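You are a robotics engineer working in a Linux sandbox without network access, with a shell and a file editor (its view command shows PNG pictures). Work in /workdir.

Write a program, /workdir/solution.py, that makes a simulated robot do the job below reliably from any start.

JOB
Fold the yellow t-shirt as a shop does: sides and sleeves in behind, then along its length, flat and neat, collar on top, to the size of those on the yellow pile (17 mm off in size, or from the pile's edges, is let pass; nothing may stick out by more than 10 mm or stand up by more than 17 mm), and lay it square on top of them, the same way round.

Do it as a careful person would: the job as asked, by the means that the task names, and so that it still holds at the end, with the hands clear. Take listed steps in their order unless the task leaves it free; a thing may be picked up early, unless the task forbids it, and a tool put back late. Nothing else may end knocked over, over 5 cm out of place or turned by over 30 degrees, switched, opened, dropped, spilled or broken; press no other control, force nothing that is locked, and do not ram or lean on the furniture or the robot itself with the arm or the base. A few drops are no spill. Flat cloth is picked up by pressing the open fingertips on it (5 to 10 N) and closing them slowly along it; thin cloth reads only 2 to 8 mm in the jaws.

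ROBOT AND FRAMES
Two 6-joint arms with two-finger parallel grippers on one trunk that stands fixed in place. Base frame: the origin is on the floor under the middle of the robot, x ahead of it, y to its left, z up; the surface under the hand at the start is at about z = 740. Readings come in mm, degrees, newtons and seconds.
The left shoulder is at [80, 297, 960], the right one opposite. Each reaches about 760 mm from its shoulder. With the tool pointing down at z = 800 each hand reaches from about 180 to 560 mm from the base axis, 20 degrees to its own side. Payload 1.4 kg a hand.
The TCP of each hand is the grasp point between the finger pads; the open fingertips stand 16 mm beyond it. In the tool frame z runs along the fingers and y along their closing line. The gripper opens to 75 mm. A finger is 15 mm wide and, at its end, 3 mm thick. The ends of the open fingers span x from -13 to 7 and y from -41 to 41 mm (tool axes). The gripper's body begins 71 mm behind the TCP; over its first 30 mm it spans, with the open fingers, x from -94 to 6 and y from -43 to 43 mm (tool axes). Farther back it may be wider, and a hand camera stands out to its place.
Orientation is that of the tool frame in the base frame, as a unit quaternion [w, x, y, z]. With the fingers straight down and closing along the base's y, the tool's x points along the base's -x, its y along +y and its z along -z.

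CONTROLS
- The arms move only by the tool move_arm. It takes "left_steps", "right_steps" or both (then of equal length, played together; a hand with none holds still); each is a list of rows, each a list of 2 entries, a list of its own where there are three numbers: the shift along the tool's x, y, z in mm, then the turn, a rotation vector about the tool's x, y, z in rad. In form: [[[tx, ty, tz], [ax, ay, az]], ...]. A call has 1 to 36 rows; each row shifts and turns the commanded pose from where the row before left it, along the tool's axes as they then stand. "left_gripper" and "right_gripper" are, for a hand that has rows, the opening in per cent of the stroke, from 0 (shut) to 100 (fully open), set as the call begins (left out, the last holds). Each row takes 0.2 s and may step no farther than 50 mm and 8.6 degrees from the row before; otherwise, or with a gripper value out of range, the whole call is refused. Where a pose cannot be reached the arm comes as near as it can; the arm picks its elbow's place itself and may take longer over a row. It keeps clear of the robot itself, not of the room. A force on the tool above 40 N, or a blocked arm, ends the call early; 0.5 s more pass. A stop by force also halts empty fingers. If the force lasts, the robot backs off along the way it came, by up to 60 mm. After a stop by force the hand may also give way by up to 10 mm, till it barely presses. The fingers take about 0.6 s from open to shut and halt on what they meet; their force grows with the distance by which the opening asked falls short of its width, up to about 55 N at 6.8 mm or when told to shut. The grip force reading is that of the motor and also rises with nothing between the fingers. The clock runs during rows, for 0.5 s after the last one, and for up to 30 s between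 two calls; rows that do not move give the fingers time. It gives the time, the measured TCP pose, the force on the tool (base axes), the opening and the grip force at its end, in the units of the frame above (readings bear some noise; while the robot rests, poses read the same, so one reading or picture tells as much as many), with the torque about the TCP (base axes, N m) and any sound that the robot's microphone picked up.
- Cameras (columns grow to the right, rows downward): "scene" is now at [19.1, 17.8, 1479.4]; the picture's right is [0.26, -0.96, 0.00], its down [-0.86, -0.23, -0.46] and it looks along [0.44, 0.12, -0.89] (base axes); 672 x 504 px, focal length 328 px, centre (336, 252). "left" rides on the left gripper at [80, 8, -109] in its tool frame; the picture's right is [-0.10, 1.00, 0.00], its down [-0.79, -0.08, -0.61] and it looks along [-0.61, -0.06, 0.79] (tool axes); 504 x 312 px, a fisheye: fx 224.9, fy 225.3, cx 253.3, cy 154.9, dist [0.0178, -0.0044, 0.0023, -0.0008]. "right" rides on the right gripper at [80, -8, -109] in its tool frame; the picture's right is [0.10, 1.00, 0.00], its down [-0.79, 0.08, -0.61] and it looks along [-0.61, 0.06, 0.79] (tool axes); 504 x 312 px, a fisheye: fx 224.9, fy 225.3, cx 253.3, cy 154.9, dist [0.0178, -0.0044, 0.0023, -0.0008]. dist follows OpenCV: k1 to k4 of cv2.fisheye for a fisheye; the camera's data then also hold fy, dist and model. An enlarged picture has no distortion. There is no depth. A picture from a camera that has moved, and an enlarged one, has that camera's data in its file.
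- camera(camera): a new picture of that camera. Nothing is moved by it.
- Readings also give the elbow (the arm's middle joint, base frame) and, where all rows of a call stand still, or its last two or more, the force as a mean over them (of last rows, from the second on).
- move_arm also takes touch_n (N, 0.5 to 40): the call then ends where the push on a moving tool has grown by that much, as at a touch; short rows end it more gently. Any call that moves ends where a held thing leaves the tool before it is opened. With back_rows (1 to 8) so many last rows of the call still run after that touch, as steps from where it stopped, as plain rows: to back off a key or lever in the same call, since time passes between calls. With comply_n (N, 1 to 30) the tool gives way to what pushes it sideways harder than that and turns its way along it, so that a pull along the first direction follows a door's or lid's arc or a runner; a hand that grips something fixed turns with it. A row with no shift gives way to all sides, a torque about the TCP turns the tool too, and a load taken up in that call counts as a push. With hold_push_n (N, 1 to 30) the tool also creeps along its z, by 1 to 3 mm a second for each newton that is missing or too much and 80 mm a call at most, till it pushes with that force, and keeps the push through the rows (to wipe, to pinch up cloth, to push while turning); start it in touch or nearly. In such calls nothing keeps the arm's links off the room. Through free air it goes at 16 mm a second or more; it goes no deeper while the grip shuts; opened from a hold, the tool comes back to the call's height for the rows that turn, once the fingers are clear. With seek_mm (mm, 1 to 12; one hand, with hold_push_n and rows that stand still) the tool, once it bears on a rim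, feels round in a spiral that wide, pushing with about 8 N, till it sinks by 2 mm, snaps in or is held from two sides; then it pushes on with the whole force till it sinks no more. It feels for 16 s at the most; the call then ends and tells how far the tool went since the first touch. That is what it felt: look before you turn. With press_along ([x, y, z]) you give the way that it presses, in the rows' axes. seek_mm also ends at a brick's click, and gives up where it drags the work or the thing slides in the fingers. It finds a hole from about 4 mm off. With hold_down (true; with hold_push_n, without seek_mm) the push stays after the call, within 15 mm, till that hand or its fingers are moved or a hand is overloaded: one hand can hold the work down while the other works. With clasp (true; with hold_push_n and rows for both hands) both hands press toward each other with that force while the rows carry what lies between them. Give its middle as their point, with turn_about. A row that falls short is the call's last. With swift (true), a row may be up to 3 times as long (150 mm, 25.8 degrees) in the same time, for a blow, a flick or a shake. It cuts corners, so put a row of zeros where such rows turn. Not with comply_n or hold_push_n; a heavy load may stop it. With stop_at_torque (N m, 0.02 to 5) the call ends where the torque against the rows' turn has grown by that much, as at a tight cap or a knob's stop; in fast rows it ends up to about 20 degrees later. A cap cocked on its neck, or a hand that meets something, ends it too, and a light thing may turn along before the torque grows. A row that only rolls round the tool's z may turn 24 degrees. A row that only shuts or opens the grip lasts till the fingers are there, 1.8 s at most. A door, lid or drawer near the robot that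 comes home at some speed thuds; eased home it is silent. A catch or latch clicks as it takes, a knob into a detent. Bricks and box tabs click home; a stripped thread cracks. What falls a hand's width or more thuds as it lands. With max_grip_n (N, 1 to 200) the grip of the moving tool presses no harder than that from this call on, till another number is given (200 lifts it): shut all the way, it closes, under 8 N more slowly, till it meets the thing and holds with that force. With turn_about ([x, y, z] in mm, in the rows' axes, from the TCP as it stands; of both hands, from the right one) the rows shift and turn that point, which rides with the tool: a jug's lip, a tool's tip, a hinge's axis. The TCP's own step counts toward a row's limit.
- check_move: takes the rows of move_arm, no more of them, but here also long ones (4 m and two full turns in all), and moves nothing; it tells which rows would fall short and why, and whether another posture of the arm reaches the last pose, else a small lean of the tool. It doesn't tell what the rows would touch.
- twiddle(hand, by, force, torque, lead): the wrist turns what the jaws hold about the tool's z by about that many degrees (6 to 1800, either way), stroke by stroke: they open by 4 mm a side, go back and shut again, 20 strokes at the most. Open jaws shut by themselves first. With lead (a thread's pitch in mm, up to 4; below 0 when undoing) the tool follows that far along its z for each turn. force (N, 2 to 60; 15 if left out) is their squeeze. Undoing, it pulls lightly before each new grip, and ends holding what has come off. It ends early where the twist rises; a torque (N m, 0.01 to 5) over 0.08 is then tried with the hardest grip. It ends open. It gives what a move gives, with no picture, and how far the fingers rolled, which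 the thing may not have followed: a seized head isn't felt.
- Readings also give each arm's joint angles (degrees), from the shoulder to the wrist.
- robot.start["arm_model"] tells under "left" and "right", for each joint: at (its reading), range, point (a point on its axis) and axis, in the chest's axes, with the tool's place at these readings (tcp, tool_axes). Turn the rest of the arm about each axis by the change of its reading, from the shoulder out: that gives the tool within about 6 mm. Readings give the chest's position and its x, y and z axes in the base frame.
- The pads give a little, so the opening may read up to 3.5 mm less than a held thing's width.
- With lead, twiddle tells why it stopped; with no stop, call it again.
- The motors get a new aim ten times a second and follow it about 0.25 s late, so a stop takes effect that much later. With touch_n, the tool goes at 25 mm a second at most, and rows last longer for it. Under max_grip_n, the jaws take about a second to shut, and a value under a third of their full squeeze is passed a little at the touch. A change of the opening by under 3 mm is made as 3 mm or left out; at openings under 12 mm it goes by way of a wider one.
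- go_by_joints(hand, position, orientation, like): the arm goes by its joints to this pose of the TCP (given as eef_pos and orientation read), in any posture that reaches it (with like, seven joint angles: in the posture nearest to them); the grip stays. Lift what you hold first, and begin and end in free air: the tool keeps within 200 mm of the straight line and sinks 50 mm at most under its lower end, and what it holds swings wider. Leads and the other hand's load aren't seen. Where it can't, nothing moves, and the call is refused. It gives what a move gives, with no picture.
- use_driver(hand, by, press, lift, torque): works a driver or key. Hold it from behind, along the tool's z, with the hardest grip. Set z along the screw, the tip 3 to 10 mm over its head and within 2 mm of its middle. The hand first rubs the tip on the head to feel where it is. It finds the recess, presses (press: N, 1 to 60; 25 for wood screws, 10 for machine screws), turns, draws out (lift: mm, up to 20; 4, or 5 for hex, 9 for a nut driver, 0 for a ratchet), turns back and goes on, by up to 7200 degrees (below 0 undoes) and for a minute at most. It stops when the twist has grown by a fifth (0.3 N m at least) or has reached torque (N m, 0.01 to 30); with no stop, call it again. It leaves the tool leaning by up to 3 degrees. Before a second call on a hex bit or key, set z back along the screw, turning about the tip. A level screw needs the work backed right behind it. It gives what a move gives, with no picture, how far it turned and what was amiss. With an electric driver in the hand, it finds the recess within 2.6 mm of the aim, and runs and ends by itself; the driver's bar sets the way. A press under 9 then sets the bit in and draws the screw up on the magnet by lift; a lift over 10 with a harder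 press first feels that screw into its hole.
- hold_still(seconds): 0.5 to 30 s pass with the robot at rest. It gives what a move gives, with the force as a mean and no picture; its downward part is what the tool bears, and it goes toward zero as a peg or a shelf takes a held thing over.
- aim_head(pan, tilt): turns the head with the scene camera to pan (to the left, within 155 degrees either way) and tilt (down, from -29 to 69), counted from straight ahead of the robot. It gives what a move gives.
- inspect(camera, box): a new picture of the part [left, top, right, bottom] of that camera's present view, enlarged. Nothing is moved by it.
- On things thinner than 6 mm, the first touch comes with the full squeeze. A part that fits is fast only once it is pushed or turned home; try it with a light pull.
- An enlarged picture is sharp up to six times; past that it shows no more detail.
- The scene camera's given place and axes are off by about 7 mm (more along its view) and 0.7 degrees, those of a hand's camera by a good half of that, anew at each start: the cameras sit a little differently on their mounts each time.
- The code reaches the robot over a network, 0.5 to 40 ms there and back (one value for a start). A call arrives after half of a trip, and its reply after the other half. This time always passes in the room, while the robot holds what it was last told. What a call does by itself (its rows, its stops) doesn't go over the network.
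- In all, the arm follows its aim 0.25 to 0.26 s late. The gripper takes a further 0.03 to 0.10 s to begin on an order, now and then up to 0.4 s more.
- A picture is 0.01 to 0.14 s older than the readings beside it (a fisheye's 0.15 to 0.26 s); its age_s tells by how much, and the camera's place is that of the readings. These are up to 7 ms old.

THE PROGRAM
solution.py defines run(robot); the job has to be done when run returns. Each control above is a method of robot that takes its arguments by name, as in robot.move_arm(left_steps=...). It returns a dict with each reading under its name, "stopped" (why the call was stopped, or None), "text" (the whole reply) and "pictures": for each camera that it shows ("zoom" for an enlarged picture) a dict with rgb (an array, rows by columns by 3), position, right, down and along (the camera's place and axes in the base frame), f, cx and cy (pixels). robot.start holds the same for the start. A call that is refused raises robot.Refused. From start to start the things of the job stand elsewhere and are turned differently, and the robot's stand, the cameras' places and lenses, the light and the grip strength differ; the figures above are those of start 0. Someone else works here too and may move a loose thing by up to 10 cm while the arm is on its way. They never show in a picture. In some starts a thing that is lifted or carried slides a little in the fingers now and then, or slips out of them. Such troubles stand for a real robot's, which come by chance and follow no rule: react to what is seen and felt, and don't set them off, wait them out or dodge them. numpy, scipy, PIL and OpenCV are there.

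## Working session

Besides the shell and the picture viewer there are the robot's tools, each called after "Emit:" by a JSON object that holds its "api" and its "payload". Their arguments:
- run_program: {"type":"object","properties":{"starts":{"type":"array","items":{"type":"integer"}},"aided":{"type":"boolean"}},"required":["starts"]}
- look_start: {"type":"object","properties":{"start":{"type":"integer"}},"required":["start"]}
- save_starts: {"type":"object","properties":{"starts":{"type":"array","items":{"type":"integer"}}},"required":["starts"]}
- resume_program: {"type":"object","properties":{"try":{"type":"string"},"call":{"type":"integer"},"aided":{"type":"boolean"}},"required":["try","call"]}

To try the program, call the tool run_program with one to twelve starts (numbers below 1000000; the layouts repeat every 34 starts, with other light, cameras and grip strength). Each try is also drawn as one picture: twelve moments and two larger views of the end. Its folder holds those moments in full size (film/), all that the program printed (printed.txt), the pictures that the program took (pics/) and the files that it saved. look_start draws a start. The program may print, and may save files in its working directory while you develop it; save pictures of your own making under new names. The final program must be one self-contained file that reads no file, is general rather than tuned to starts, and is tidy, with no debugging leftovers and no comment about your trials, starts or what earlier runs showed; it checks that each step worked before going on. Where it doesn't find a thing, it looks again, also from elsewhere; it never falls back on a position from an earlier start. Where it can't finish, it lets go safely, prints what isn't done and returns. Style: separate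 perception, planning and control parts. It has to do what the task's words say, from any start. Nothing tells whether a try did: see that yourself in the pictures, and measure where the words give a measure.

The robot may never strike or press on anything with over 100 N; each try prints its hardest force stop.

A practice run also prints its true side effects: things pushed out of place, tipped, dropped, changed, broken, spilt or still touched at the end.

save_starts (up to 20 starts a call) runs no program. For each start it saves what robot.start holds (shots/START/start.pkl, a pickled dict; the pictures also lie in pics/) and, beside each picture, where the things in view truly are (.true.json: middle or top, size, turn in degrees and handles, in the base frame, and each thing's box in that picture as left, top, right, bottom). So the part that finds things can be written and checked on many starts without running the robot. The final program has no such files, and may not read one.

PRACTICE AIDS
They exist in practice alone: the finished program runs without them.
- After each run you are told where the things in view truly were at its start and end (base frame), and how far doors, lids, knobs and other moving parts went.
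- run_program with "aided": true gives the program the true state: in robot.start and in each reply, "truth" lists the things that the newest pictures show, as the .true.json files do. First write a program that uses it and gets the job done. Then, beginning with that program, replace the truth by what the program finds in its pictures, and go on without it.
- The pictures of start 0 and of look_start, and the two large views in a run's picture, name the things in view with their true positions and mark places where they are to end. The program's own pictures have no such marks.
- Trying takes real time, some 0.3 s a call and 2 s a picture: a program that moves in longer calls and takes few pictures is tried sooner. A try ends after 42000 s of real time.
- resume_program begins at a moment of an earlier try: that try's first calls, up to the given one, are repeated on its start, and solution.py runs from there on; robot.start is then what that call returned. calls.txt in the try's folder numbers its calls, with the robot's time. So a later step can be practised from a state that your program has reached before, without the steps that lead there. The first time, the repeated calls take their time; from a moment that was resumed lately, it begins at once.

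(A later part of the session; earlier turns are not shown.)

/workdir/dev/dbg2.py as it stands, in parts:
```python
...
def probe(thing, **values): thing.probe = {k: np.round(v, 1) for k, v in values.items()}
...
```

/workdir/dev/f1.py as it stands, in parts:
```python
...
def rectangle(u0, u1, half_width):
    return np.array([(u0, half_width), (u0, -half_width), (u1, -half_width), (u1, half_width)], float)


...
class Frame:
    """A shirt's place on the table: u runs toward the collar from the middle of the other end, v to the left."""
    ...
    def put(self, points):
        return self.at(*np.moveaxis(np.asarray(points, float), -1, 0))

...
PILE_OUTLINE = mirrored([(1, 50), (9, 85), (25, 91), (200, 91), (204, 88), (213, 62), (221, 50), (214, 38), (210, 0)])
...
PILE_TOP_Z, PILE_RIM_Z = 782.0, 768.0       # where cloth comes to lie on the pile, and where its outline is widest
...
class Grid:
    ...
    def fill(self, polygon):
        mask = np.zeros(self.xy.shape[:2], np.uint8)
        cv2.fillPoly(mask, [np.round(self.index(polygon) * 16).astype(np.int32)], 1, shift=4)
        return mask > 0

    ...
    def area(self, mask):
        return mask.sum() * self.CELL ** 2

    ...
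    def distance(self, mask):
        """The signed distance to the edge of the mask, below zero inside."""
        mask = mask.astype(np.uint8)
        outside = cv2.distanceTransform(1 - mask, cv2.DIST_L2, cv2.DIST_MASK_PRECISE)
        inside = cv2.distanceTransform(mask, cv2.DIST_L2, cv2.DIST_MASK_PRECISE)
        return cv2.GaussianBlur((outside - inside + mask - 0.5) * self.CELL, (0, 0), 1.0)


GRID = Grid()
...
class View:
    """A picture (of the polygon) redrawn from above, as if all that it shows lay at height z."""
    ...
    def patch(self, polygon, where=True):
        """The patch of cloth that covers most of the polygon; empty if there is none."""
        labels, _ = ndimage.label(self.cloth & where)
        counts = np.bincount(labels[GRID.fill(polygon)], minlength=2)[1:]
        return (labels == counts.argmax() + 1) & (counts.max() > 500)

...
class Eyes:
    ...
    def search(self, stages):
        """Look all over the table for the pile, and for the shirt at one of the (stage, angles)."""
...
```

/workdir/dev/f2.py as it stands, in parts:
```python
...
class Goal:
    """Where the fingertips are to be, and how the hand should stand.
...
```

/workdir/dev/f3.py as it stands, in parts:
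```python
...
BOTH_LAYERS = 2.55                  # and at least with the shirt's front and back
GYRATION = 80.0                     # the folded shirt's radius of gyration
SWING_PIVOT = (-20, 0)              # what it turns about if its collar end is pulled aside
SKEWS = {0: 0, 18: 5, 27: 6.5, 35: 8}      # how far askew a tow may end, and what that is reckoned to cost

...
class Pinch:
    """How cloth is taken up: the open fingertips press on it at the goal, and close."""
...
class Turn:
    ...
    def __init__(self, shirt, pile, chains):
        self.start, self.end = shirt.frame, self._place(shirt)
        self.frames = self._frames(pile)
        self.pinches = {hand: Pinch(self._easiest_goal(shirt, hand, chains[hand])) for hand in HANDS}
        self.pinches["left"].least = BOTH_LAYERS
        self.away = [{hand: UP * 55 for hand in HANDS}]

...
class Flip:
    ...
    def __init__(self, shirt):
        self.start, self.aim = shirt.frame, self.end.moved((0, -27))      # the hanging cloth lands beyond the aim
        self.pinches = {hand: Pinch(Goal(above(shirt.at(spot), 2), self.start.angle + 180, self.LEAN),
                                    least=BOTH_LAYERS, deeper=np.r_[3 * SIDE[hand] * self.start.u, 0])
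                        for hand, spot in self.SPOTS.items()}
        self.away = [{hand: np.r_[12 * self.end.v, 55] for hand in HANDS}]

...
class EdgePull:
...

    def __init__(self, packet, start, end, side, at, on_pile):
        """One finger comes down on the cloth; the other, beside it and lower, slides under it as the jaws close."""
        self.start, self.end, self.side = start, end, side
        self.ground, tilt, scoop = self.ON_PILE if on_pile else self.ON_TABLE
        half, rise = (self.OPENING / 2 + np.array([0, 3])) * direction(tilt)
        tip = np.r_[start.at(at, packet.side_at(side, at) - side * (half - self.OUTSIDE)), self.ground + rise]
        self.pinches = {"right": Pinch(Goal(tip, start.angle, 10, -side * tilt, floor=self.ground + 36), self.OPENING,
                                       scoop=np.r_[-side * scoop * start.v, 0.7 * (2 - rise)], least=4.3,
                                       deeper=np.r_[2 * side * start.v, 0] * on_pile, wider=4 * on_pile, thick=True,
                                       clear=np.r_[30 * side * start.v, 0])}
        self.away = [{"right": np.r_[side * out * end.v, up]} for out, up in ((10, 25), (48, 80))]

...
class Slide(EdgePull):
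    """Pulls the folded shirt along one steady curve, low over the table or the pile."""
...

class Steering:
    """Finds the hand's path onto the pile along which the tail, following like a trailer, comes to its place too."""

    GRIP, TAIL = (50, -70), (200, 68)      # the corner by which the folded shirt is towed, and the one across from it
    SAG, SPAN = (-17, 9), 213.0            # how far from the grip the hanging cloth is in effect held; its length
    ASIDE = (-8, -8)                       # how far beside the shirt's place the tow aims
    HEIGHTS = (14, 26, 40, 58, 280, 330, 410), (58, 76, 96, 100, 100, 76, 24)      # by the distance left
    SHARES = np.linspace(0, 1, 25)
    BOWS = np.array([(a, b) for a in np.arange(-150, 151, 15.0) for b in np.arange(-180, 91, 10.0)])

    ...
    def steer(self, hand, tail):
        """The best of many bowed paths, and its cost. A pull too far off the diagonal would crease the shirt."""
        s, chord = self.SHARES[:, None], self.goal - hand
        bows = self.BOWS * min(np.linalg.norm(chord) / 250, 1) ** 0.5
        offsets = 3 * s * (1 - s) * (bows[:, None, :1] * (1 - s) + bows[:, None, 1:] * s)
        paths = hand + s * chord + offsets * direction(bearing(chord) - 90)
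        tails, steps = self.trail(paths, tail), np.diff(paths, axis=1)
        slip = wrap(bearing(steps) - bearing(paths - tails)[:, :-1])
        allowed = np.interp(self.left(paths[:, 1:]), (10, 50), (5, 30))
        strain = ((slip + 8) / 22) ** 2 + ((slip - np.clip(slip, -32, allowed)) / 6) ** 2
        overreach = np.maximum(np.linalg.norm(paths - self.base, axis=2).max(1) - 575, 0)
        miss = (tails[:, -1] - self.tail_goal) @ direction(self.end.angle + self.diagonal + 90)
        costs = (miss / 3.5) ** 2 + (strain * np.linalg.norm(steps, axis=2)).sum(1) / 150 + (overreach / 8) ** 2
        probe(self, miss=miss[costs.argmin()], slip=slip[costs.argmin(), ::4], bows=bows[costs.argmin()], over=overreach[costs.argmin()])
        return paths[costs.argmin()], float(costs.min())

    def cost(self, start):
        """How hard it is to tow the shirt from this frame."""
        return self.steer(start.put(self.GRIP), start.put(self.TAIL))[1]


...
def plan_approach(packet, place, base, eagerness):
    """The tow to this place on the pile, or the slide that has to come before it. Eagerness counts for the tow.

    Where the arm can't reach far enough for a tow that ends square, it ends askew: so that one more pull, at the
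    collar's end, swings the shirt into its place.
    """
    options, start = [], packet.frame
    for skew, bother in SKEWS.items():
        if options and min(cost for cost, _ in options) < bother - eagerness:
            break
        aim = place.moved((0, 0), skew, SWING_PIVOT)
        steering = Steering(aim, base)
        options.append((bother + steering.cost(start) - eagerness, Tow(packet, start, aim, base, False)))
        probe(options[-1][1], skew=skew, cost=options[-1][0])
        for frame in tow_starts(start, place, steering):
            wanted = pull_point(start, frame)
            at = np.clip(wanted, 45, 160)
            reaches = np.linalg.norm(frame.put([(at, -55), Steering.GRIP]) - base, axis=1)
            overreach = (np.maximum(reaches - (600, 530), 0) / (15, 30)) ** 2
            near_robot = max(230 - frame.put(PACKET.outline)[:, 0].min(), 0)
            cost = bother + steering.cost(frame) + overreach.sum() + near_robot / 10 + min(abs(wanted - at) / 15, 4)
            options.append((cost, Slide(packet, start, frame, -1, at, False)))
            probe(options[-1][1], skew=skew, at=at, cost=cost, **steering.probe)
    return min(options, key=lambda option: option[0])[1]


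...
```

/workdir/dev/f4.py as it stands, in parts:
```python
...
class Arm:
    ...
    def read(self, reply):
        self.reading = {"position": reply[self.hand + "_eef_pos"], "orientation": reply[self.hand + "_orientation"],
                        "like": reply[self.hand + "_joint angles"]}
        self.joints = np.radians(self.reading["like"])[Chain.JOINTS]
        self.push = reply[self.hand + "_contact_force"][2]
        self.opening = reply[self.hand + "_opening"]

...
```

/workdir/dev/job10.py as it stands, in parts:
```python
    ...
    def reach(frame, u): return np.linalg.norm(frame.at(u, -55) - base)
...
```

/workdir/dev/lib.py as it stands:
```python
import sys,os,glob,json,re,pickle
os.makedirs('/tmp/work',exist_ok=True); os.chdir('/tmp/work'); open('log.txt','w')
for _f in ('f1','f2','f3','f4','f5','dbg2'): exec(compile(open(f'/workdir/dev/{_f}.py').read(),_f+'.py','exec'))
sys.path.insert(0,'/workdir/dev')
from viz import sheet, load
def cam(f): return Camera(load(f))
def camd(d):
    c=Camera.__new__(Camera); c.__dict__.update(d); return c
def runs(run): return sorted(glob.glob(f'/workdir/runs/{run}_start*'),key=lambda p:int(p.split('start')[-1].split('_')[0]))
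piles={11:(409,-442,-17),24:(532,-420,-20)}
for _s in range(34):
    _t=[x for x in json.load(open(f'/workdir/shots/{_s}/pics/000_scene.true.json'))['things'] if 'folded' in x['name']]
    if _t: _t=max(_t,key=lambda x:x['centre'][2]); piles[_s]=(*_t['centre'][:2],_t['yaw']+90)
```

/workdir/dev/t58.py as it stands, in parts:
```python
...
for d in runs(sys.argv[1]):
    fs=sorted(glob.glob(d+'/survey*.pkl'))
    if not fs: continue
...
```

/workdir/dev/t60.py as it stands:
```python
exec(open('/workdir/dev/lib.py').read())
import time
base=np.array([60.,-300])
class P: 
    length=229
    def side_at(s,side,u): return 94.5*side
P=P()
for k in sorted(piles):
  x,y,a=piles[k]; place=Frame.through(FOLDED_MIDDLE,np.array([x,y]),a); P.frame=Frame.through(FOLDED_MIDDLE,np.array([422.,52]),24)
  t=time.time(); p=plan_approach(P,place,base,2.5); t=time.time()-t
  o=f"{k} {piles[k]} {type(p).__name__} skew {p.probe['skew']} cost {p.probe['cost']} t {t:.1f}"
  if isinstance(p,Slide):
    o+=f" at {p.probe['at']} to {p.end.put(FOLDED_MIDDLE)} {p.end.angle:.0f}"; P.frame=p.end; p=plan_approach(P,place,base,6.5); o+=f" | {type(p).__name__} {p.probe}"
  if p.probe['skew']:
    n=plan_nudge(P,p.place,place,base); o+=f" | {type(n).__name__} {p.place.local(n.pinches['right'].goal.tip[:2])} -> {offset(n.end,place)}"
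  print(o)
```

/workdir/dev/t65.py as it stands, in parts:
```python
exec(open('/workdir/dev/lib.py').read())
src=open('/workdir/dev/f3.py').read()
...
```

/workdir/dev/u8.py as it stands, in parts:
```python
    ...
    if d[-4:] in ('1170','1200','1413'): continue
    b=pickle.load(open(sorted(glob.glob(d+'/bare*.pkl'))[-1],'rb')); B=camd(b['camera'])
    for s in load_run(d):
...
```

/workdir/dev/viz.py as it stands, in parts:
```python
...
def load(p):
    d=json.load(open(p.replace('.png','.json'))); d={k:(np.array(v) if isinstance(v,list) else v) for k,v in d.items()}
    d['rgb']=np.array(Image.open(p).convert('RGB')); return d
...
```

View /tmp/a.png

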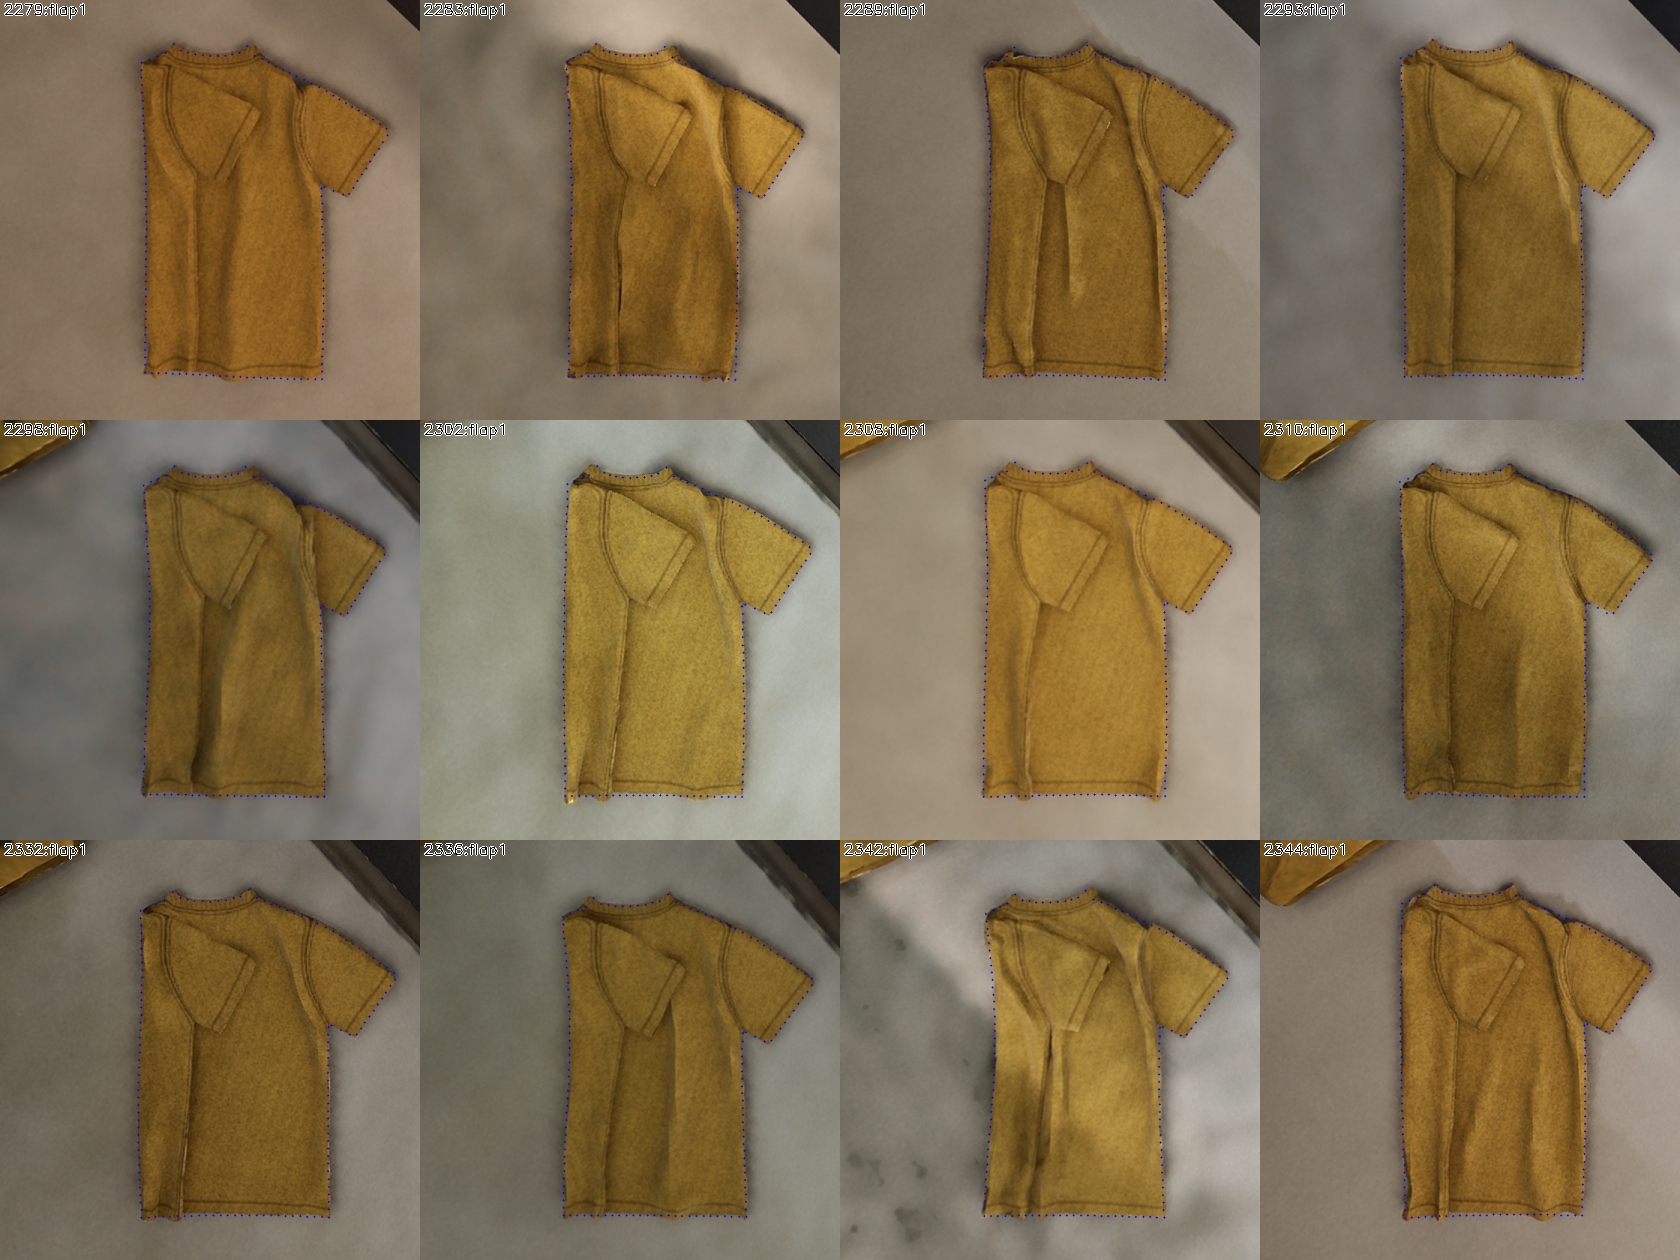

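```bash
cd /workdir/dev; cat > t68.py <<'E'
import glob,re,sys,numpy as np
for d in sorted(glob.glob('/workdir/runs/03[3-9]_start*')):
    L=open(d+'/log.txt').read().split('\n')
    for i,l in enumerate(L):
        if l.startswith('PLAN Slide'):
            at=re.search(r"'at': ([\d.]+)",l); to=re.search(r'to \[(.*?)\] (-?\d+)',l)
            prev=[x for x in L[:i] if x.startswith('folded:')][-1]
            nx=next((x for x in L[i:] if x.startswith('folded:')),None); land=next(x for x in L[i:] if 'landed' in x); pr=next(j for j in range(i,len(L)) if L[j].startswith('[press')); laid=next(j for j in range(i,len(L)) if L[j].startswith('[laid'))
            print(d[-13:],'from',re.search(r'at (\[.*?\] \S+)',prev).group(1),'at',at and at.group(1),'to',to.groups(),'miss',nx and re.search(r'shift (\[.*?\] \S+)',nx).group(1),'| o',re.search(r'\), ([\d.]+),',land).group(1),re.search(r'h/l/t=(\S+)',L[pr+1]).group(1),'->',re.search(r'e=(\[.*?\]) h/l/t=(\S+)',L[laid+1]).groups())
E
python3 t68.py
```

```text
033_start2246 from [318.4  10.2] 25.8 at 132.8 to ('606.2 -84.4', '32') miss [ 9.7 12.4] -3.3 | o 6.2 26/10/14 -> ('[ 2.1 -1.2  0.3]', '33/32/6')
033_start2259 from [324.4  -9.9] 37.3 at 86.9 to (' 494.  -190.8', '43') miss [ 21.8 -42.5] 3.8 | o 5.4 37/10/14 -> ('[ 2.3  0.6 -0.4]', '41/11/16')
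033_start2264 from [327.7 -10.2] 26.2 at 154.6 to ('430.4 -82. ', '-21') miss [0.8 2.2] 2.1 | o 7.0 26/11/14 -> ('[-5.   0.6 -2.3]', '-23/9/18')
033_start2265 from [316.2   7.2] 26.4 at 128.1 to (' 583.5 -294. ', '5') miss [10.1 -3.9] -0.2 | o 6.9 25/9/14 -> ('[ 3.9 -0.3 -0.4]', '6/18/15')
033_start2268 from [298.3  23.7] 19.1 at 160.0 to (' 482.6 -145.5', '-31') miss [-6.8 -8.9] 3.0 | o 7.8 18/10/13 -> ('[-7.7 -0.3 -5.8]', '-33/8/17')
033_start2269 from [326.6   6.2] 27.2 at 138.6 to (' 607.8 -170.1', '10') miss [13.  15.6] -5.2 | o 6.5 27/10/13 -> ('[ 4.8 -4.1  0. ]', '13/30/13')
033_start2273 from [317.2  20.6] 19.4 at 112.6 to (' 551.9 -241.5', '23') miss [ 7. -8.] 1.7 | o 6.7 19/9/14 -> ('[ 2. -2.  1.]', '23/16/13')
033_start2274 from [332.2  18.7] 21.4 at 160.0 to ('439.1 -79.6', '-31') miss [2.5 6.1] 1.8 | o 6.3 21/10/13 -> ('[0.2 3.5 0.8]', '-32/10/19')
033_start2275 from [315.   -0.9] 17.7 at 66.9 to (' 449.7 -203.6', '50') miss [ 5.3 -9.8] 4.6 | o 5.8 18/9/13 -> ('[-0.8 -2.6 -1.4]', '47/8/18')
033_start2276 from [316.6   3.2] 22.8 at 160.0 to ('364.5 -35.5', '-42') miss [  0.5 -13.1] 6.9 | o 6.9 22/8/14 -> ('[-1.5  0.6 -1.4]', '-43/8/18')
033_start2277 from [304.5  15.9] 19.6 at 136.4 to (' 612.  -298.7', '2') miss [ 8.6 -2.7] 0.9 | o 5.9 20/10/14 -> ('[ 3.  -4.   2.1]', '5/27/12')
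034_start2279 from [306.1   2.9] 22.4 at 119.2 to (' 564.  -180.9', '27') miss [ 10.1 -11.2] 3.9 | o 7.3 22/9/14 -> ('[ 5.5 -1.6  0.4]', '28/22/10')
034_start2283 from [316.6   9.5] 34.5 at 128.8 to (' 623.3 -339.2', '2') miss [5.6 6.9] -4.7 | o 7.6 34/9/14 -> ('[-0.3 -5.1 -6.3]', '3/26/9')
034_start2289 from [323.3  23.4] 20.3 at 116.9 to (' 623.7 -248.2', '29') miss [18.3 11. ] -8.1 | o 6.3 19/10/14 -> ('[ 0.   0.2 -2.7]', '27/28/2')
034_start2293 from [320.5   7.6] 29.2 at 85.2 to (' 487.  -184.1', '43') miss [  9.7 -12.7] -4.0 | o 6.6 29/10/14 -> ('[-2.9 -0.3 -2. ]', '40/10/17')
034_start2298 from [329.5  -7.2] 24.6 at 153.9 to ('595.4 -92.7', '13') miss [ 4.7 -3.2] -1.3 | o 6.6 25/10/14 -> ('[ 8.4 -2.7  3.3]', '19/30/14')
034_start2302 from [313.1   9.8] 21.2 at 146.6 to (' 643.5 -182.5', '10') miss [11.8  1.5] -1.3 | o 6.6 20/10/14 -> ('[-0.9 -2.4 -0.5]', '13/37/11')
034_start2308 from [315.3  17. ] 22.9 at 139.3 to (' 592.  -107.8', '19') miss [-5.9  1.9] -1.6 | o 5.7 23/9/14 -> ('[ 2.8 -0.1 -0.5]', '22/25/13')
034_start2310 from [325.5  -9.9] 27.8 at 159.4 to ('576.9 -75.4', '11') miss [  0.7 -11. ] 1.5 | o 15.0 28/9/14 -> ('[ 0.2 -0.9  0.8]', '15/26/17')
034_start2332 from [309.9   1.5] 21.9 at 154.3 to (' 594.6 -101.7', '13') miss [-4.8 -0.1] 0.6 | o 6.0 21/9/14 -> ('[ 1.1 -2.2 -3.5]', '16/27/16')
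034_start2336 from [322.    5.2] 26.4 at 142.4 to (' 626.3 -175.7', '10') miss [9.9 7.9] -1.9 | o 5.5 26/8/14 -> ('[ 3.8 -3.5  2.7]', '14/34/10')
034_start2342 from [309.6  16.3] 26.1 at 160.0 to (' 608.7 -128.8', '-3') miss [ 2.  -4.7] -1.0 | o 6.6 26/8/14 -> ('[ 5.3 -3.6  3.6]', '-1/22/21')
034_start2344 from [313.3  24.8] 18.8 at 160.0 to ('582.7 -76.7', '6') miss [  1.5 -12.8] 3.3 | o 7.2 18/9/14 -> ('[ 0.8 -3.6 -1.9]', '10/25/18')
```

```bash
cd /workdir/dev; python3 - <<'E'
s=open('f3.py').read()
s=s.replace("SKEWS = {0: 0, 18: 5, 27: 6.5, 35: 8}      #","SKEWS = {0: 0, 8: 2, 13: 3, 18: 4.5}       #")
s=s.replace("""GYRATION = 80.0 ""","""PINCH_REACH, PULL_REACH = 575.0, 645.0      # of the right arm, to take the folded shirt up and to pull it
GYRATION = 80.0 """)
s=s.replace(".max(1) - 575, 0)",".max(1) - PULL_REACH, 0)")
s=s.replace("(np.maximum(reaches - (600, 530), 0) / (15, 30)) ** 2","(np.maximum(reaches - (PULL_REACH, PINCH_REACH), 0) / (15, 25)) ** 2")
open('f3.py','w').write(s)
E
python3 t60.py | cut -c1-200
```

```text
0 (367.0, -370.0, 20.0) Slide skew 0 cost 0.3 t 1.5 at 88.0 to [488.4 -86.1] 45 | Tow {'skew': 0, 'cost': -6.2}
1 (373.0, -417.0, 1.0) Slide skew 0 cost 0.3 t 1.4 at 119.3 to [ 580.2 -188.1] 26 | Tow {'skew': 0, 'cost': -6.2}
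2 (404.0, -302.0, -13.0) Slide skew 0 cost 0.5 t 2.4 at 159.1 to [632.7 -98.3] 12 | Tow {'skew': 0, 'cost': -6.1}
3 (370.0, -378.0, 6.0) Slide skew 0 cost 0.3 t 2.1 at 116.9 to [ 556.4 -131.9] 31 | Tow {'skew': 0, 'cost': -6.2}
4 (422.0, -376.0, 16.0) Slide skew 0 cost 0.3 t 1.7 at 112.5 to [ 562.9 -101.3] 41 | Tow {'skew': 0, 'cost': -6.2}
5 (370.0, -526.0, -18.0) Slide skew 0 cost 0.3 t 1.5 at 127.2 to [ 640.4 -377. ] 7 | Tow {'skew': 0, 'cost': -6.2}
6 (324.0, -461.0, 28.0) Tow skew 0 cost 0.3 t 1.4
7 (309.0, -401.0, -27.0) Slide skew 0 cost 0.3 t 1.5 at 135.5 to [ 599.4 -296.1] -2 | Tow {'skew': 0, 'cost': -6.2}
8 (395.0, -349.0, 0.0) Slide skew 0 cost 0.3 t 1.5 at 133.6 to [ 606.1 -123.7] 25 | Tow {'skew': 0, 'cost': -6.2}
9 (368.0, -305.0, 12.0) Slide skew 0 cost 0.3 t 1.5 at 119.2 to [527.7 -40.8] 37 | Tow {'skew': 0, 'cost': -6.2}
10 (317.0, -292.0, 30.0) Tow skew 0 cost -1.0 t 0.8
11 (409, -442, -17) Slide skew 0 cost 0.3 t 1.5 at 132.9 to [ 669.8 -284.1] 13 | Tow {'skew': 0, 'cost': -6.2}
12 (365.0, -348.0, -20.0) Slide skew 0 cost 0.3 t 1.5 at 145.1 to [ 640.5 -208.5] 5 | Tow {'skew': 0, 'cost': -6.2}
13 (319.0, -362.0, -2.0) Slide skew 0 cost 0.3 t 1.4 at 119.3 to [ 537.9 -144.2] 23 | Tow {'skew': 0, 'cost': -6.2}
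14 (275.0, -351.0, 3.0) Slide skew 0 cost 0.3 t 1.4 at 101.0 to [ 474.1 -115. ] 28 | Tow {'skew': 0, 'cost': -6.2}
15 (363.0, -464.0, 18.0) Slide skew 0 cost 0.3 t 1.4 at 86.7 to [ 494.2 -184.5] 43 | Tow {'skew': 0, 'cost': -6.2}
16 (479.0, -476.0, 14.0) Slide skew 0 cost 0.3 t 1.4 at 113.9 to [ 629.4 -206.3] 39 | Tow {'skew': 0, 'cost': -6.2}
17 (371.0, -486.0, 28.0) Slide skew 0 cost 0.3 t 1.4 at 62.7 to [ 451.7 -188. ] 53 | Tow {'skew': 0, 'cost': -6.2}
18 (396.0, -285.0, 4.0) Slide skew 0 cost 0.3 t 1.4 at 145.0 to [590.9 -45.6] 29 | Tow {'skew': 0, 'cost': -6.2}
19 (380.0, -452.0, -28.0) Slide skew 0 cost 0.3 t 1.4 at 140.2 to [ 672.2 -352.2] -3 | Tow {'skew': 0, 'cost': -6.2}
20 (526.0, -349.0, -16.0) Slide skew 18 cost 8.1 t 2.7 at 160.0 to [ 677.4 -153.9] -8 | Tow {'skew': 13, 'cost': -1.1} | Slide [160.  -78.6] -> (array([ 0.6, -5.1]), 0.1084496095564873)
21 (310.0, -425.0, -20.0) Slide skew 0 cost 0.3 t 1.4 at 128.8 to [ 585.5 -285.5] 5 | Tow {'skew': 0, 'cost': -6.2}
22 (328.0, -383.0, 3.0) Slide skew 0 cost 0.3 t 1.4 at 111.8 to [ 527.1 -147. ] 28 | Tow {'skew': 0, 'cost': -6.2}
23 (363.0, -329.0, 2.0) Slide skew 0 cost 0.3 t 1.4 at 128.9 to [566.2 -96.5] 27 | Tow {'skew': 0, 'cost': -6.2}
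24 (532, -420, -20) Slide skew 18 cost 8.0 t 2.8 at 139.6 to [ 673.6 -192.4] 18 | Tow {'skew': 18, 'cost': 0.5} | Slide [160.  -78.6] -> (array([ 0.9, -5.6]), -0.04817054662092346)
25 (354.0, -352.0, -14.0) Slide skew 0 cost 0.3 t 1.4 at 138.8 to [ 613.4 -184.5] 11 | Tow {'skew': 0, 'cost': -6.2}
26 (308.0, -332.0, 14.0) Tow skew 0 cost -0.2 t 1.4
27 (406.0, -446.0, 0.0) Slide skew 0 cost 0.3 t 1.5 at 122.4 to [ 617.1 -220.7] 25 | Tow {'skew': 0, 'cost': -6.2}
28 (313.0, -513.0, 6.0) Slide skew 0 cost 0.3 t 1.4 at 96.0 to [ 499.4 -266.9] 31 | Tow {'skew': 0, 'cost': -6.2}
29 (337.0, -453.0, -1.0) Slide skew 0 cost 0.3 t 1.4 at 112.6 to [ 552.  -231.5] 24 | Tow {'skew': 0, 'cost': -6.2}
30 (484.0, -344.0, -20.0) Slide skew 13 cost 4.9 t 2.8 at 160.0 to [ 665.9 -160.4] -7 | Tow {'skew': 13, 'cost': -2.7} | Slide [160.  -78.6] -> (array([ 0.6, -5.1]), 0.1084496095564873)
31 (364.0, -472.0, 26.0) Slide skew 0 cost 0.3 t 1.4 at 66.2 to [ 455. -177.] 51 | Tow {'skew': 0, 'cost': -6.2}
32 (452.0, -307.0, -12.0) Slide skew 0 cost 3.0 t 2.8 at 138.6 to [646.3 -89.1] 33 | Tow {'skew': 0, 'cost': -5.1}
33 (321.0, -425.0, -24.0) Slide skew 0 cost 0.3 t 1.4 at 133.0 to [ 605.5 -305.1] 1 | Tow {'skew': 0, 'cost': -6.2}
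```

```bash
cd /workdir/dev; python3 - <<'E'
s=open('f3.py').read()
s=s.replace("SKEWS = {0: 0, 8: 2, 13: 3, 18: 4.5}       #","SKEWS = {0: 0, 8: 1.5, 13: 2.5, 18: 4.5}   #")
s=s.replace("""PINCH_REACH, PULL_REACH = 575.0, 645.0      # of the right arm, to take the folded shirt up and to pull it
""","")
s=s.replace("""        overreach = np.maximum(np.linalg.norm(paths - self.base, axis=2).max(1) - PULL_REACH, 0)
""","""        reach = np.linalg.norm(paths - self.base, axis=2).max(1)
""")
s=s.replace("/ 150 + (overreach / 8) ** 2","/ 150 + overreach(reach, 560)")
s=s.replace("over=overreach[costs.argmin()]","reach=reach[costs.argmin()]")
s=s.replace("""            overreach = (np.maximum(reaches - (PULL_REACH, PINCH_REACH), 0) / (15, 25)) ** 2
""","")
s=s.replace("""            cost = bother + steering.cost(frame) + overreach.sum() + near_robot / 10 + min(abs(wanted - at) / 15, 4)
            options.append((cost, Slide(packet, start, frame, -1, at, False)))
            probe(options[-1][1], skew=skew, at=at, cost=cost, **steering.probe)""","""            cost = overreach(reaches, (580, 515)).sum() + near_robot / 10 + min(abs(wanted - at) / 25, 4)
            slide = Slide(packet, start, frame, -1, at, False, np.interp(reaches[0], (600, 660), (10, 22)))
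            options.append((bother + steering.cost(frame) + cost, slide))
            probe(slide, skew=skew, at=at, wanted=wanted, reaches=reaches, cost=options[-1][0], **steering.probe)""")
s=s.replace("""class Steering:
""","""def overreach(reach, easy):
    \"\"\"The cost of reaching beyond what is easy: the hand then has to lean more and more.\"\"\"
    return (np.maximum(reach - easy, 0) / 65) ** 4


class Steering:
""")
s=s.replace("""    def __init__(self, packet, start, end, side, at, on_pile):
        \"\"\"One""","""    def __init__(self, packet, start, end, side, at, on_pile, lean=10):
        \"\"\"One""")
s=s.replace("""Pinch(Goal(tip, start.angle, 10, -side * tilt, floor=self.ground + 36), self.OPENING,
""","""Pinch(Goal(tip, start.angle, lean, -side * tilt, floor=self.ground + 36), self.OPENING,
""")
s=s.replace("""    def __init__(self, packet, start, end, side, at, on_pile):
        super().__init__(packet, start, end, side, at, on_pile)
""","""    def __init__(self, packet, start, end, side, at, on_pile, lean=10):
        super().__init__(packet, start, end, side, at, on_pile, lean)
""")
open('f3.py','w').write(s)
s=open('t60.py').read()
s=s.replace("""o+=f" at {p.probe['at']} to""","""o+=f" at {p.probe['at']}/{p.probe['wanted']:.0f} r {p.probe['reaches'].round()} {p.probe['reach']:.0f} slip {p.probe['slip'].round()} to""")
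s=s.replace("""  if p.probe['skew']:""","""  if 0:""")
open('t60.py','w').write(s)
E
python3 t60.py | cut -c1-220
```

```text
0 (367.0, -370.0, 20.0) Slide skew 0 cost 0.3 t 2.6 at 88.0/88 r [477. 450.] 450 slip [-24. -18. -13.  -9.  -6.  -3.] to [488.4 -86.1] 45 | Tow {'skew': 0, 'cost': -6.2}
1 (373.0, -417.0, 1.0) Slide skew 0 cost 0.3 t 2.1 at 119.3/119 r [555. 496.] 496 slip [-24. -18. -13.  -9.  -6.  -3.] to [ 580.2 -188.1] 26 | Tow {'skew': 0, 'cost': -6.2}
2 (404.0, -302.0, -13.0) Slide skew 0 cost 1.5 t 2.1 at 132.5/132 r [614. 540.] 540 slip [ -2. -10. -20. -27. -31. -30.] to [602.1 -87.5] 32 | Tow {'skew': 0, 'cost': -5.1}
3 (370.0, -378.0, 6.0) Slide skew 0 cost 0.3 t 2.1 at 116.9/117 r [543. 485.] 485 slip [-24. -18. -13.  -9.  -6.  -3.] to [ 556.4 -131.9] 31 | Tow {'skew': 0, 'cost': -6.2}
4 (422.0, -376.0, 16.0) Slide skew 0 cost 0.3 t 2.2 at 112.5/112 r [562. 513.] 513 slip [-24. -18. -13.  -9.  -6.  -3.] to [ 562.9 -101.3] 41 | Tow {'skew': 0, 'cost': -6.2}
5 (370.0, -526.0, -18.0) Slide skew 0 cost 0.4 t 2.2 at 130.9/131 r [592. 517.] 517 slip [  9.   0.  -6. -11. -14. -15.] to [ 622.1 -348. ] 2 | Tow {'skew': 0, 'cost': -6.1}
6 (324.0, -461.0, 28.0) Tow skew 0 cost 0.3 t 2.2
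7 (309.0, -401.0, -27.0) Slide skew 0 cost 0.3 t 2.3 at 135.5/136 r [563. 479.] 479 slip [-24. -18. -13.  -9.  -6.  -3.] to [ 599.4 -296.1] -2 | Tow {'skew': 0, 'cost': -6.2}
8 (395.0, -349.0, 0.0) Slide skew 0 cost 0.3 t 2.2 at 133.6/134 r [604. 527.] 527 slip [-24. -18. -13.  -9.  -6.  -3.] to [ 606.1 -123.7] 25 | Tow {'skew': 0, 'cost': -6.2}
9 (368.0, -305.0, 12.0) Slide skew 0 cost 0.3 t 2.5 at 119.2/119 r [552. 489.] 489 slip [-24. -18. -13.  -9.  -6.  -3.] to [527.7 -40.8] 37 | Tow {'skew': 0, 'cost': -6.2}
10 (317.0, -292.0, 30.0) Tow skew 0 cost -1.0 t 1.5
11 (409, -442, -17) Slide skew 0 cost 0.7 t 2.6 at 137.9/138 r [625. 541.] 541 slip [  4.  -1.  -6. -12. -18. -21.] to [ 651.3 -254.8] 8 | Tow {'skew': 0, 'cost': -6.1}
12 (365.0, -348.0, -20.0) Slide skew 0 cost 0.4 t 2.1 at 152.6/153 r [607. 504.] 504 slip [  9.   0.  -6. -11. -14. -15.] to [ 623.1 -178.9] 0 | Tow {'skew': 0, 'cost': -6.1}
13 (319.0, -362.0, -2.0) Slide skew 0 cost 0.3 t 2.1 at 119.3/119 r [518. 453.] 453 slip [-24. -18. -13.  -9.  -6.  -3.] to [ 537.9 -144.2] 23 | Tow {'skew': 0, 'cost': -6.2}
14 (275.0, -351.0, 3.0) Slide skew 0 cost 0.3 t 2.1 at 101.0/101 r [450. 403.] 403 slip [-24. -18. -13.  -9.  -6.  -3.] to [ 474.1 -115. ] 28 | Tow {'skew': 0, 'cost': -6.2}
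15 (363.0, -464.0, 18.0) Slide skew 0 cost 0.3 t 2.3 at 86.7/87 r [457. 437.] 437 slip [-24. -18. -13.  -9.  -6.  -3.] to [ 494.2 -184.5] 43 | Tow {'skew': 0, 'cost': -6.2}
16 (479.0, -476.0, 14.0) Slide skew 0 cost 0.4 t 2.2 at 114.9/115 r [575. 526.] 526 slip [  9.   0.  -6. -11. -14. -15.] to [ 598.4 -191.4] 34 | Tow {'skew': 0, 'cost': -6.1}
17 (371.0, -486.0, 28.0) Slide skew 0 cost 0.3 t 2.1 at 62.7/63 r [408. 411.] 411 slip [-24. -18. -13.  -9.  -6.  -3.] to [ 451.7 -188. ] 53 | Tow {'skew': 0, 'cost': -6.2}
18 (396.0, -285.0, 4.0) Slide skew 0 cost 0.4 t 2.1 at 153.8/154 r [613. 510.] 510 slip [  9.   0.  -6. -11. -14. -15.] to [563.  -25.5] 24 | Tow {'skew': 0, 'cost': -6.1}
19 (380.0, -452.0, -28.0) Slide skew 0 cost 0.6 t 2.1 at 148.9/149 r [625. 525.] 525 slip [  8.   4.  -1.  -6. -12. -17.] to [ 654.6 -329.6] -13 | Tow {'skew': 0, 'cost': -6.1}
20 (526.0, -349.0, -16.0) Slide skew 13 cost 8.3 t 2.8 at 160.0/183 r [650. 541.] 541 slip [ 31.  34.  28.  16.  -4. -25.] to [ 670.5 -158.7] -13 | Tow {'skew': 18, 'cost': -0.5}
21 (310.0, -425.0, -20.0) Slide skew 0 cost 0.3 t 2.1 at 128.8/129 r [548. 474.] 474 slip [-24. -18. -13.  -9.  -6.  -3.] to [ 585.5 -285.5] 5 | Tow {'skew': 0, 'cost': -6.2}
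22 (328.0, -383.0, 3.0) Slide skew 0 cost 0.3 t 2.1 at 111.8/112 r [504. 450.] 450 slip [-24. -18. -13.  -9.  -6.  -3.] to [ 527.1 -147. ] 28 | Tow {'skew': 0, 'cost': -6.2}
23 (363.0, -329.0, 2.0) Slide skew 0 cost 0.3 t 2.1 at 128.9/129 r [570. 496.] 496 slip [-24. -18. -13.  -9.  -6.  -3.] to [566.2 -96.5] 27 | Tow {'skew': 0, 'cost': -6.2}
24 (532, -420, -20) Slide skew 13 cost 8.8 t 2.7 at 160.0/171 r [659. 550.] 550 slip [ 31.  34.  28.  16.  -4. -25.] to [ 689.4 -240.2] -17 | Tow {'skew': 18, 'cost': -0.5}
25 (354.0, -352.0, -14.0) Slide skew 0 cost 0.3 t 2.1 at 138.8/139 r [594. 507.] 507 slip [-24. -18. -13.  -9.  -6.  -3.] to [ 613.4 -184.5] 11 | Tow {'skew': 0, 'cost': -6.2}
26 (308.0, -332.0, 14.0) Tow skew 0 cost -0.2 t 1.4
27 (406.0, -446.0, 0.0) Slide skew 0 cost 0.3 t 2.0 at 122.4/122 r [591. 531.] 531 slip [-24. -18. -13.  -9.  -6.  -3.] to [ 617.1 -220.7] 25 | Tow {'skew': 0, 'cost': -6.2}
28 (313.0, -513.0, 6.0) Slide skew 0 cost 0.3 t 2.0 at 96.0/96 r [455. 426.] 426 slip [-24. -18. -13.  -9.  -6.  -3.] to [ 499.4 -266.9] 31 | Tow {'skew': 0, 'cost': -6.2}
29 (337.0, -453.0, -1.0) Slide skew 0 cost 0.3 t 2.0 at 112.6/113 r [515. 464.] 464 slip [-24. -18. -13.  -9.  -6.  -3.] to [ 552.  -231.5] 24 | Tow {'skew': 0, 'cost': -6.2}
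30 (484.0, -344.0, -20.0) Slide skew 13 cost 5.1 t 2.7 at 160.0/182 r [640. 533.] 533 slip [12. 13. 12. 10.  6.  3.] to [ 667.6 -179.6] -17 | Tow {'skew': 13, 'cost': -3.0}
31 (364.0, -472.0, 26.0) Slide skew 0 cost 0.3 t 2.1 at 66.2/66 r [412. 412.] 412 slip [-24. -18. -13.  -9.  -6.  -3.] to [ 455. -177.] 51 | Tow {'skew': 0, 'cost': -6.2}
32 (452.0, -307.0, -12.0) Slide skew 8 cost 3.4 t 3.1 at 160.0/178 r [634. 524.] 524 slip [ 19.  12.   6.  -0.  -6. -10.] to [ 636.5 -112.5] -4 | Tow {'skew': 8, 'cost': -4.3}
33 (321.0, -425.0, -24.0) Slide skew 0 cost 0.3 t 2.2 at 133.0/133 r [571. 491.] 491 slip [-24. -18. -13.  -9.  -6.  -3.] to [ 605.5 -305.1] 1 | Tow {'skew': 0, 'cost': -6.2}
```

```bash
cd /workdir/runs; ls 034_start2279 | head -40; ls 034_start2279/pics | tail -8; ls 009_start* | head -30; ls $(ls -d 009_start* | head -1)/pics | tail -5; cat 034_start2279/pics/$(ls 034_start2279/pics | grep json | tail -1) | head -c 1200; ls 034_start2279/film; df -h /workdir | tail -1
```

```text
bare1.pkl
calls.txt
film
film.png
log.txt
pics
printed.txt
solution.py
survey1.pkl
top_bare1.png
top_end1.png
top_flap1.png
top_follow1.png
top_follow2.png
top_follow3.png
top_follow4.png
top_follow5.png
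top_open1.png
top_open2.png
top_packet1.png
top_packet2.png
top_strip1.png
top_survey1.png
184_zoom.json
184_zoom.png
186_zoom.json
186_zoom.png
191_right.json
191_right.png
196_zoom.json
196_zoom.png
009_start0:
calls.txt
data.pkl
film.png
log.txt
printed.txt
solution.py

009_start1:
calls.txt
data.pkl
film.png
log.txt
printed.txt
solution.py

009_start2:
calls.txt
data.pkl
film.png
log.txt
printed.txt
solution.py
{"position": [23.6, -12.4, 1482.5], "right": [-0.1753, -0.9845, 0.0], "down": [-0.8528, 0.1519, -0.4997], "along": [0.492, -0.0876, -0.8662], "f": 1102.5, "cx": -151.3, "cy": 240.9, "age_s": 0.039}00_0s.png
01_14s.png
02_34s.png
03_52s.png
04_71s.png
05_88s.png
06_99s.png
07_119s.png
08_142s.png
09_171s.png
10_202s.png
11_231s.png
/dev/vda        252G  5.1G   77G   7% /ls: cannot access '009_start0/pics': No such file or directory
```

```bash
cd /workdir/dev; cat > t69.py <<'E'
exec(open('/workdir/dev/lib.py').read())
for r in ('031','032','033','034'):
  for d in runs(r):
    fs=sorted(glob.glob(d+'/survey*.pkl'))
    if not fs: continue
    b=pickle.load(open(sorted(glob.glob(d+'/bare*.pkl'))[-1],'rb')); s=pickle.load(open(fs[-1],'rb'))
    B=camd(b['camera']); A=camd(s['camera']); mapped=Frame(*b['mapped'])
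    bare=GRID.distance(View(B,PILE_RIM_Z).cloth & GRID.fill(mapped.put(rectangle(-25,255,120))))
    pile=Frame(*s['pile']); rect=GRID.distance(GRID.fill(pile.put(rectangle(-1.5,227.5,94.5)+(0,2))))
    o=[]
    for z in (782,794):
        v=View(A,z); c=v.patch(pile.put(PILE_OUTLINE))
        o.append([int(GRID.area(c&(rect>k))) for k in (12,17,22)])
    print(d[-13:],o)
E
python3 t69.py
```

```text
031_start1430 [[697, 119, 0], [110, 0, 0]]
031_start1481 [[47, 0, 0], [56, 0, 0]]
031_start1516 [[65, 0, 0], [0, 0, 0]]
031_start1554 [[33, 0, 0], [0, 0, 0]]
031_start1594 [[0, 0, 0], [0, 0, 0]]
031_start1630 [[0, 0, 0], [0, 0, 0]]
031_start1658 [[0, 0, 0], [0, 0, 0]]
031_start1676 [[24, 0, 0], [2, 0, 0]]
031_start1712 [[0, 0, 0], [0, 0, 0]]
031_start1762 [[6, 0, 0], [0, 0, 0]]
031_start1777 [[357, 13, 0], [9, 0, 0]]
031_start1829 [[0, 0, 0], [0, 0, 0]]
032_start1837 [[0, 0, 0], [0, 0, 0]]
032_start1873 [[0, 0, 0], [0, 0, 0]]
032_start1908 [[49, 0, 0], [0, 0, 0]]
032_start1944 [[22, 0, 0], [0, 0, 0]]
032_start1980 [[526, 72, 0], [47, 0, 0]]
032_start2017 [[11, 0, 0], [0, 0, 0]]
032_start2053 [[18, 0, 0], [0, 0, 0]]
032_start2089 [[384, 130, 2], [186, 9, 0]]
032_start2126 [[0, 0, 0], [0, 0, 0]]
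032_start2163 [[60, 0, 0], [0, 0, 0]]
032_start2198 [[15, 0, 0], [0, 0, 0]]
032_start2233 [[11, 0, 0], [0, 0, 0]]
033_start2244 [[27, 0, 0], [0, 0, 0]]
033_start2246 [[0, 0, 0], [0, 0, 0]]
033_start2259 [[195, 0, 0], [4, 0, 0]]
033_start2264 [[785, 211, 0], [319, 0, 0]]
033_start2265 [[0, 0, 0], [0, 0, 0]]
033_start2268 [[92, 0, 0], [0, 0, 0]]
033_start2269 [[0, 0, 0], [0, 0, 0]]
033_start2273 [[27, 0, 0], [0, 0, 0]]
033_start2274 [[38, 0, 0], [0, 0, 0]]
033_start2275 [[0, 0, 0], [0, 0, 0]]
033_start2276 [[342, 0, 0], [4, 0, 0]]
033_start2277 [[40, 0, 0], [0, 0, 0]]
034_start2279 [[0, 0, 0], [0, 0, 0]]
034_start2283 [[1028, 454, 31], [427, 18, 0]]
034_start2289 [[380, 29, 0], [22, 0, 0]]
034_start2293 [[567, 40, 0], [101, 0, 0]]
034_start2298 [[3060, 2196, 1590], [2362, 1550, 1039]]
034_start2302 [[7456, 6232, 5096], [6450, 5247, 4207]]
034_start2308 [[1694, 974, 423], [996, 391, 69]]
034_start2310 [[0, 0, 0], [0, 0, 0]]
034_start2332 [[3564, 2776, 2175], [2715, 1955, 1523]]
034_start2336 [[9740, 8511, 7456], [8912, 7692, 6639]]
034_start2342 [[2763, 1728, 909], [2007, 1046, 348]]
034_start2344 [[335, 0, 0], [0, 0, 0]]
```

```bash
cd /workdir/dev; python3 - <<'E'
import glob,numpy as np,cv2
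from viz import sheet
from PIL import Image
ims=[]
for grp in (('030_start1413','031_start1829','030_start1258','030_start1078','033_start2273','034_start2283'),('032_start1944','033_start2244','033_start2269','034_start2279','034_start2332','032_start2126')):
  for n in ('strip1','packet1','end1'):
    for d in grp:
        f=f'/workdir/runs/{d}/top_{n}.png'
        try: i=np.array(Image.open(f).convert('RGB'))
        except: i=np.zeros((300,300,3),np.uint8)
        if n=='strip1': i=i[:190]
        i=np.clip(cv2.resize(i,(290,int(290*i.shape[0]/i.shape[1])))*1.3,0,255).astype(np.uint8); cv2.putText(i,d[-4:],(3,14),0,.5,(255,255,255),2); ims.append(i)
rows=[np.hstack([np.pad(i,((0,max(j.shape[0] for j in ims[k:k+6])-i.shape[0]),(0,0),(0,0))) for i in ims[k:k+6]]) for k in range(0,36,6)]
Image.fromarray(np.vstack(rows)).save('/tmp/a.png')
E
```

```text
(no output)
```

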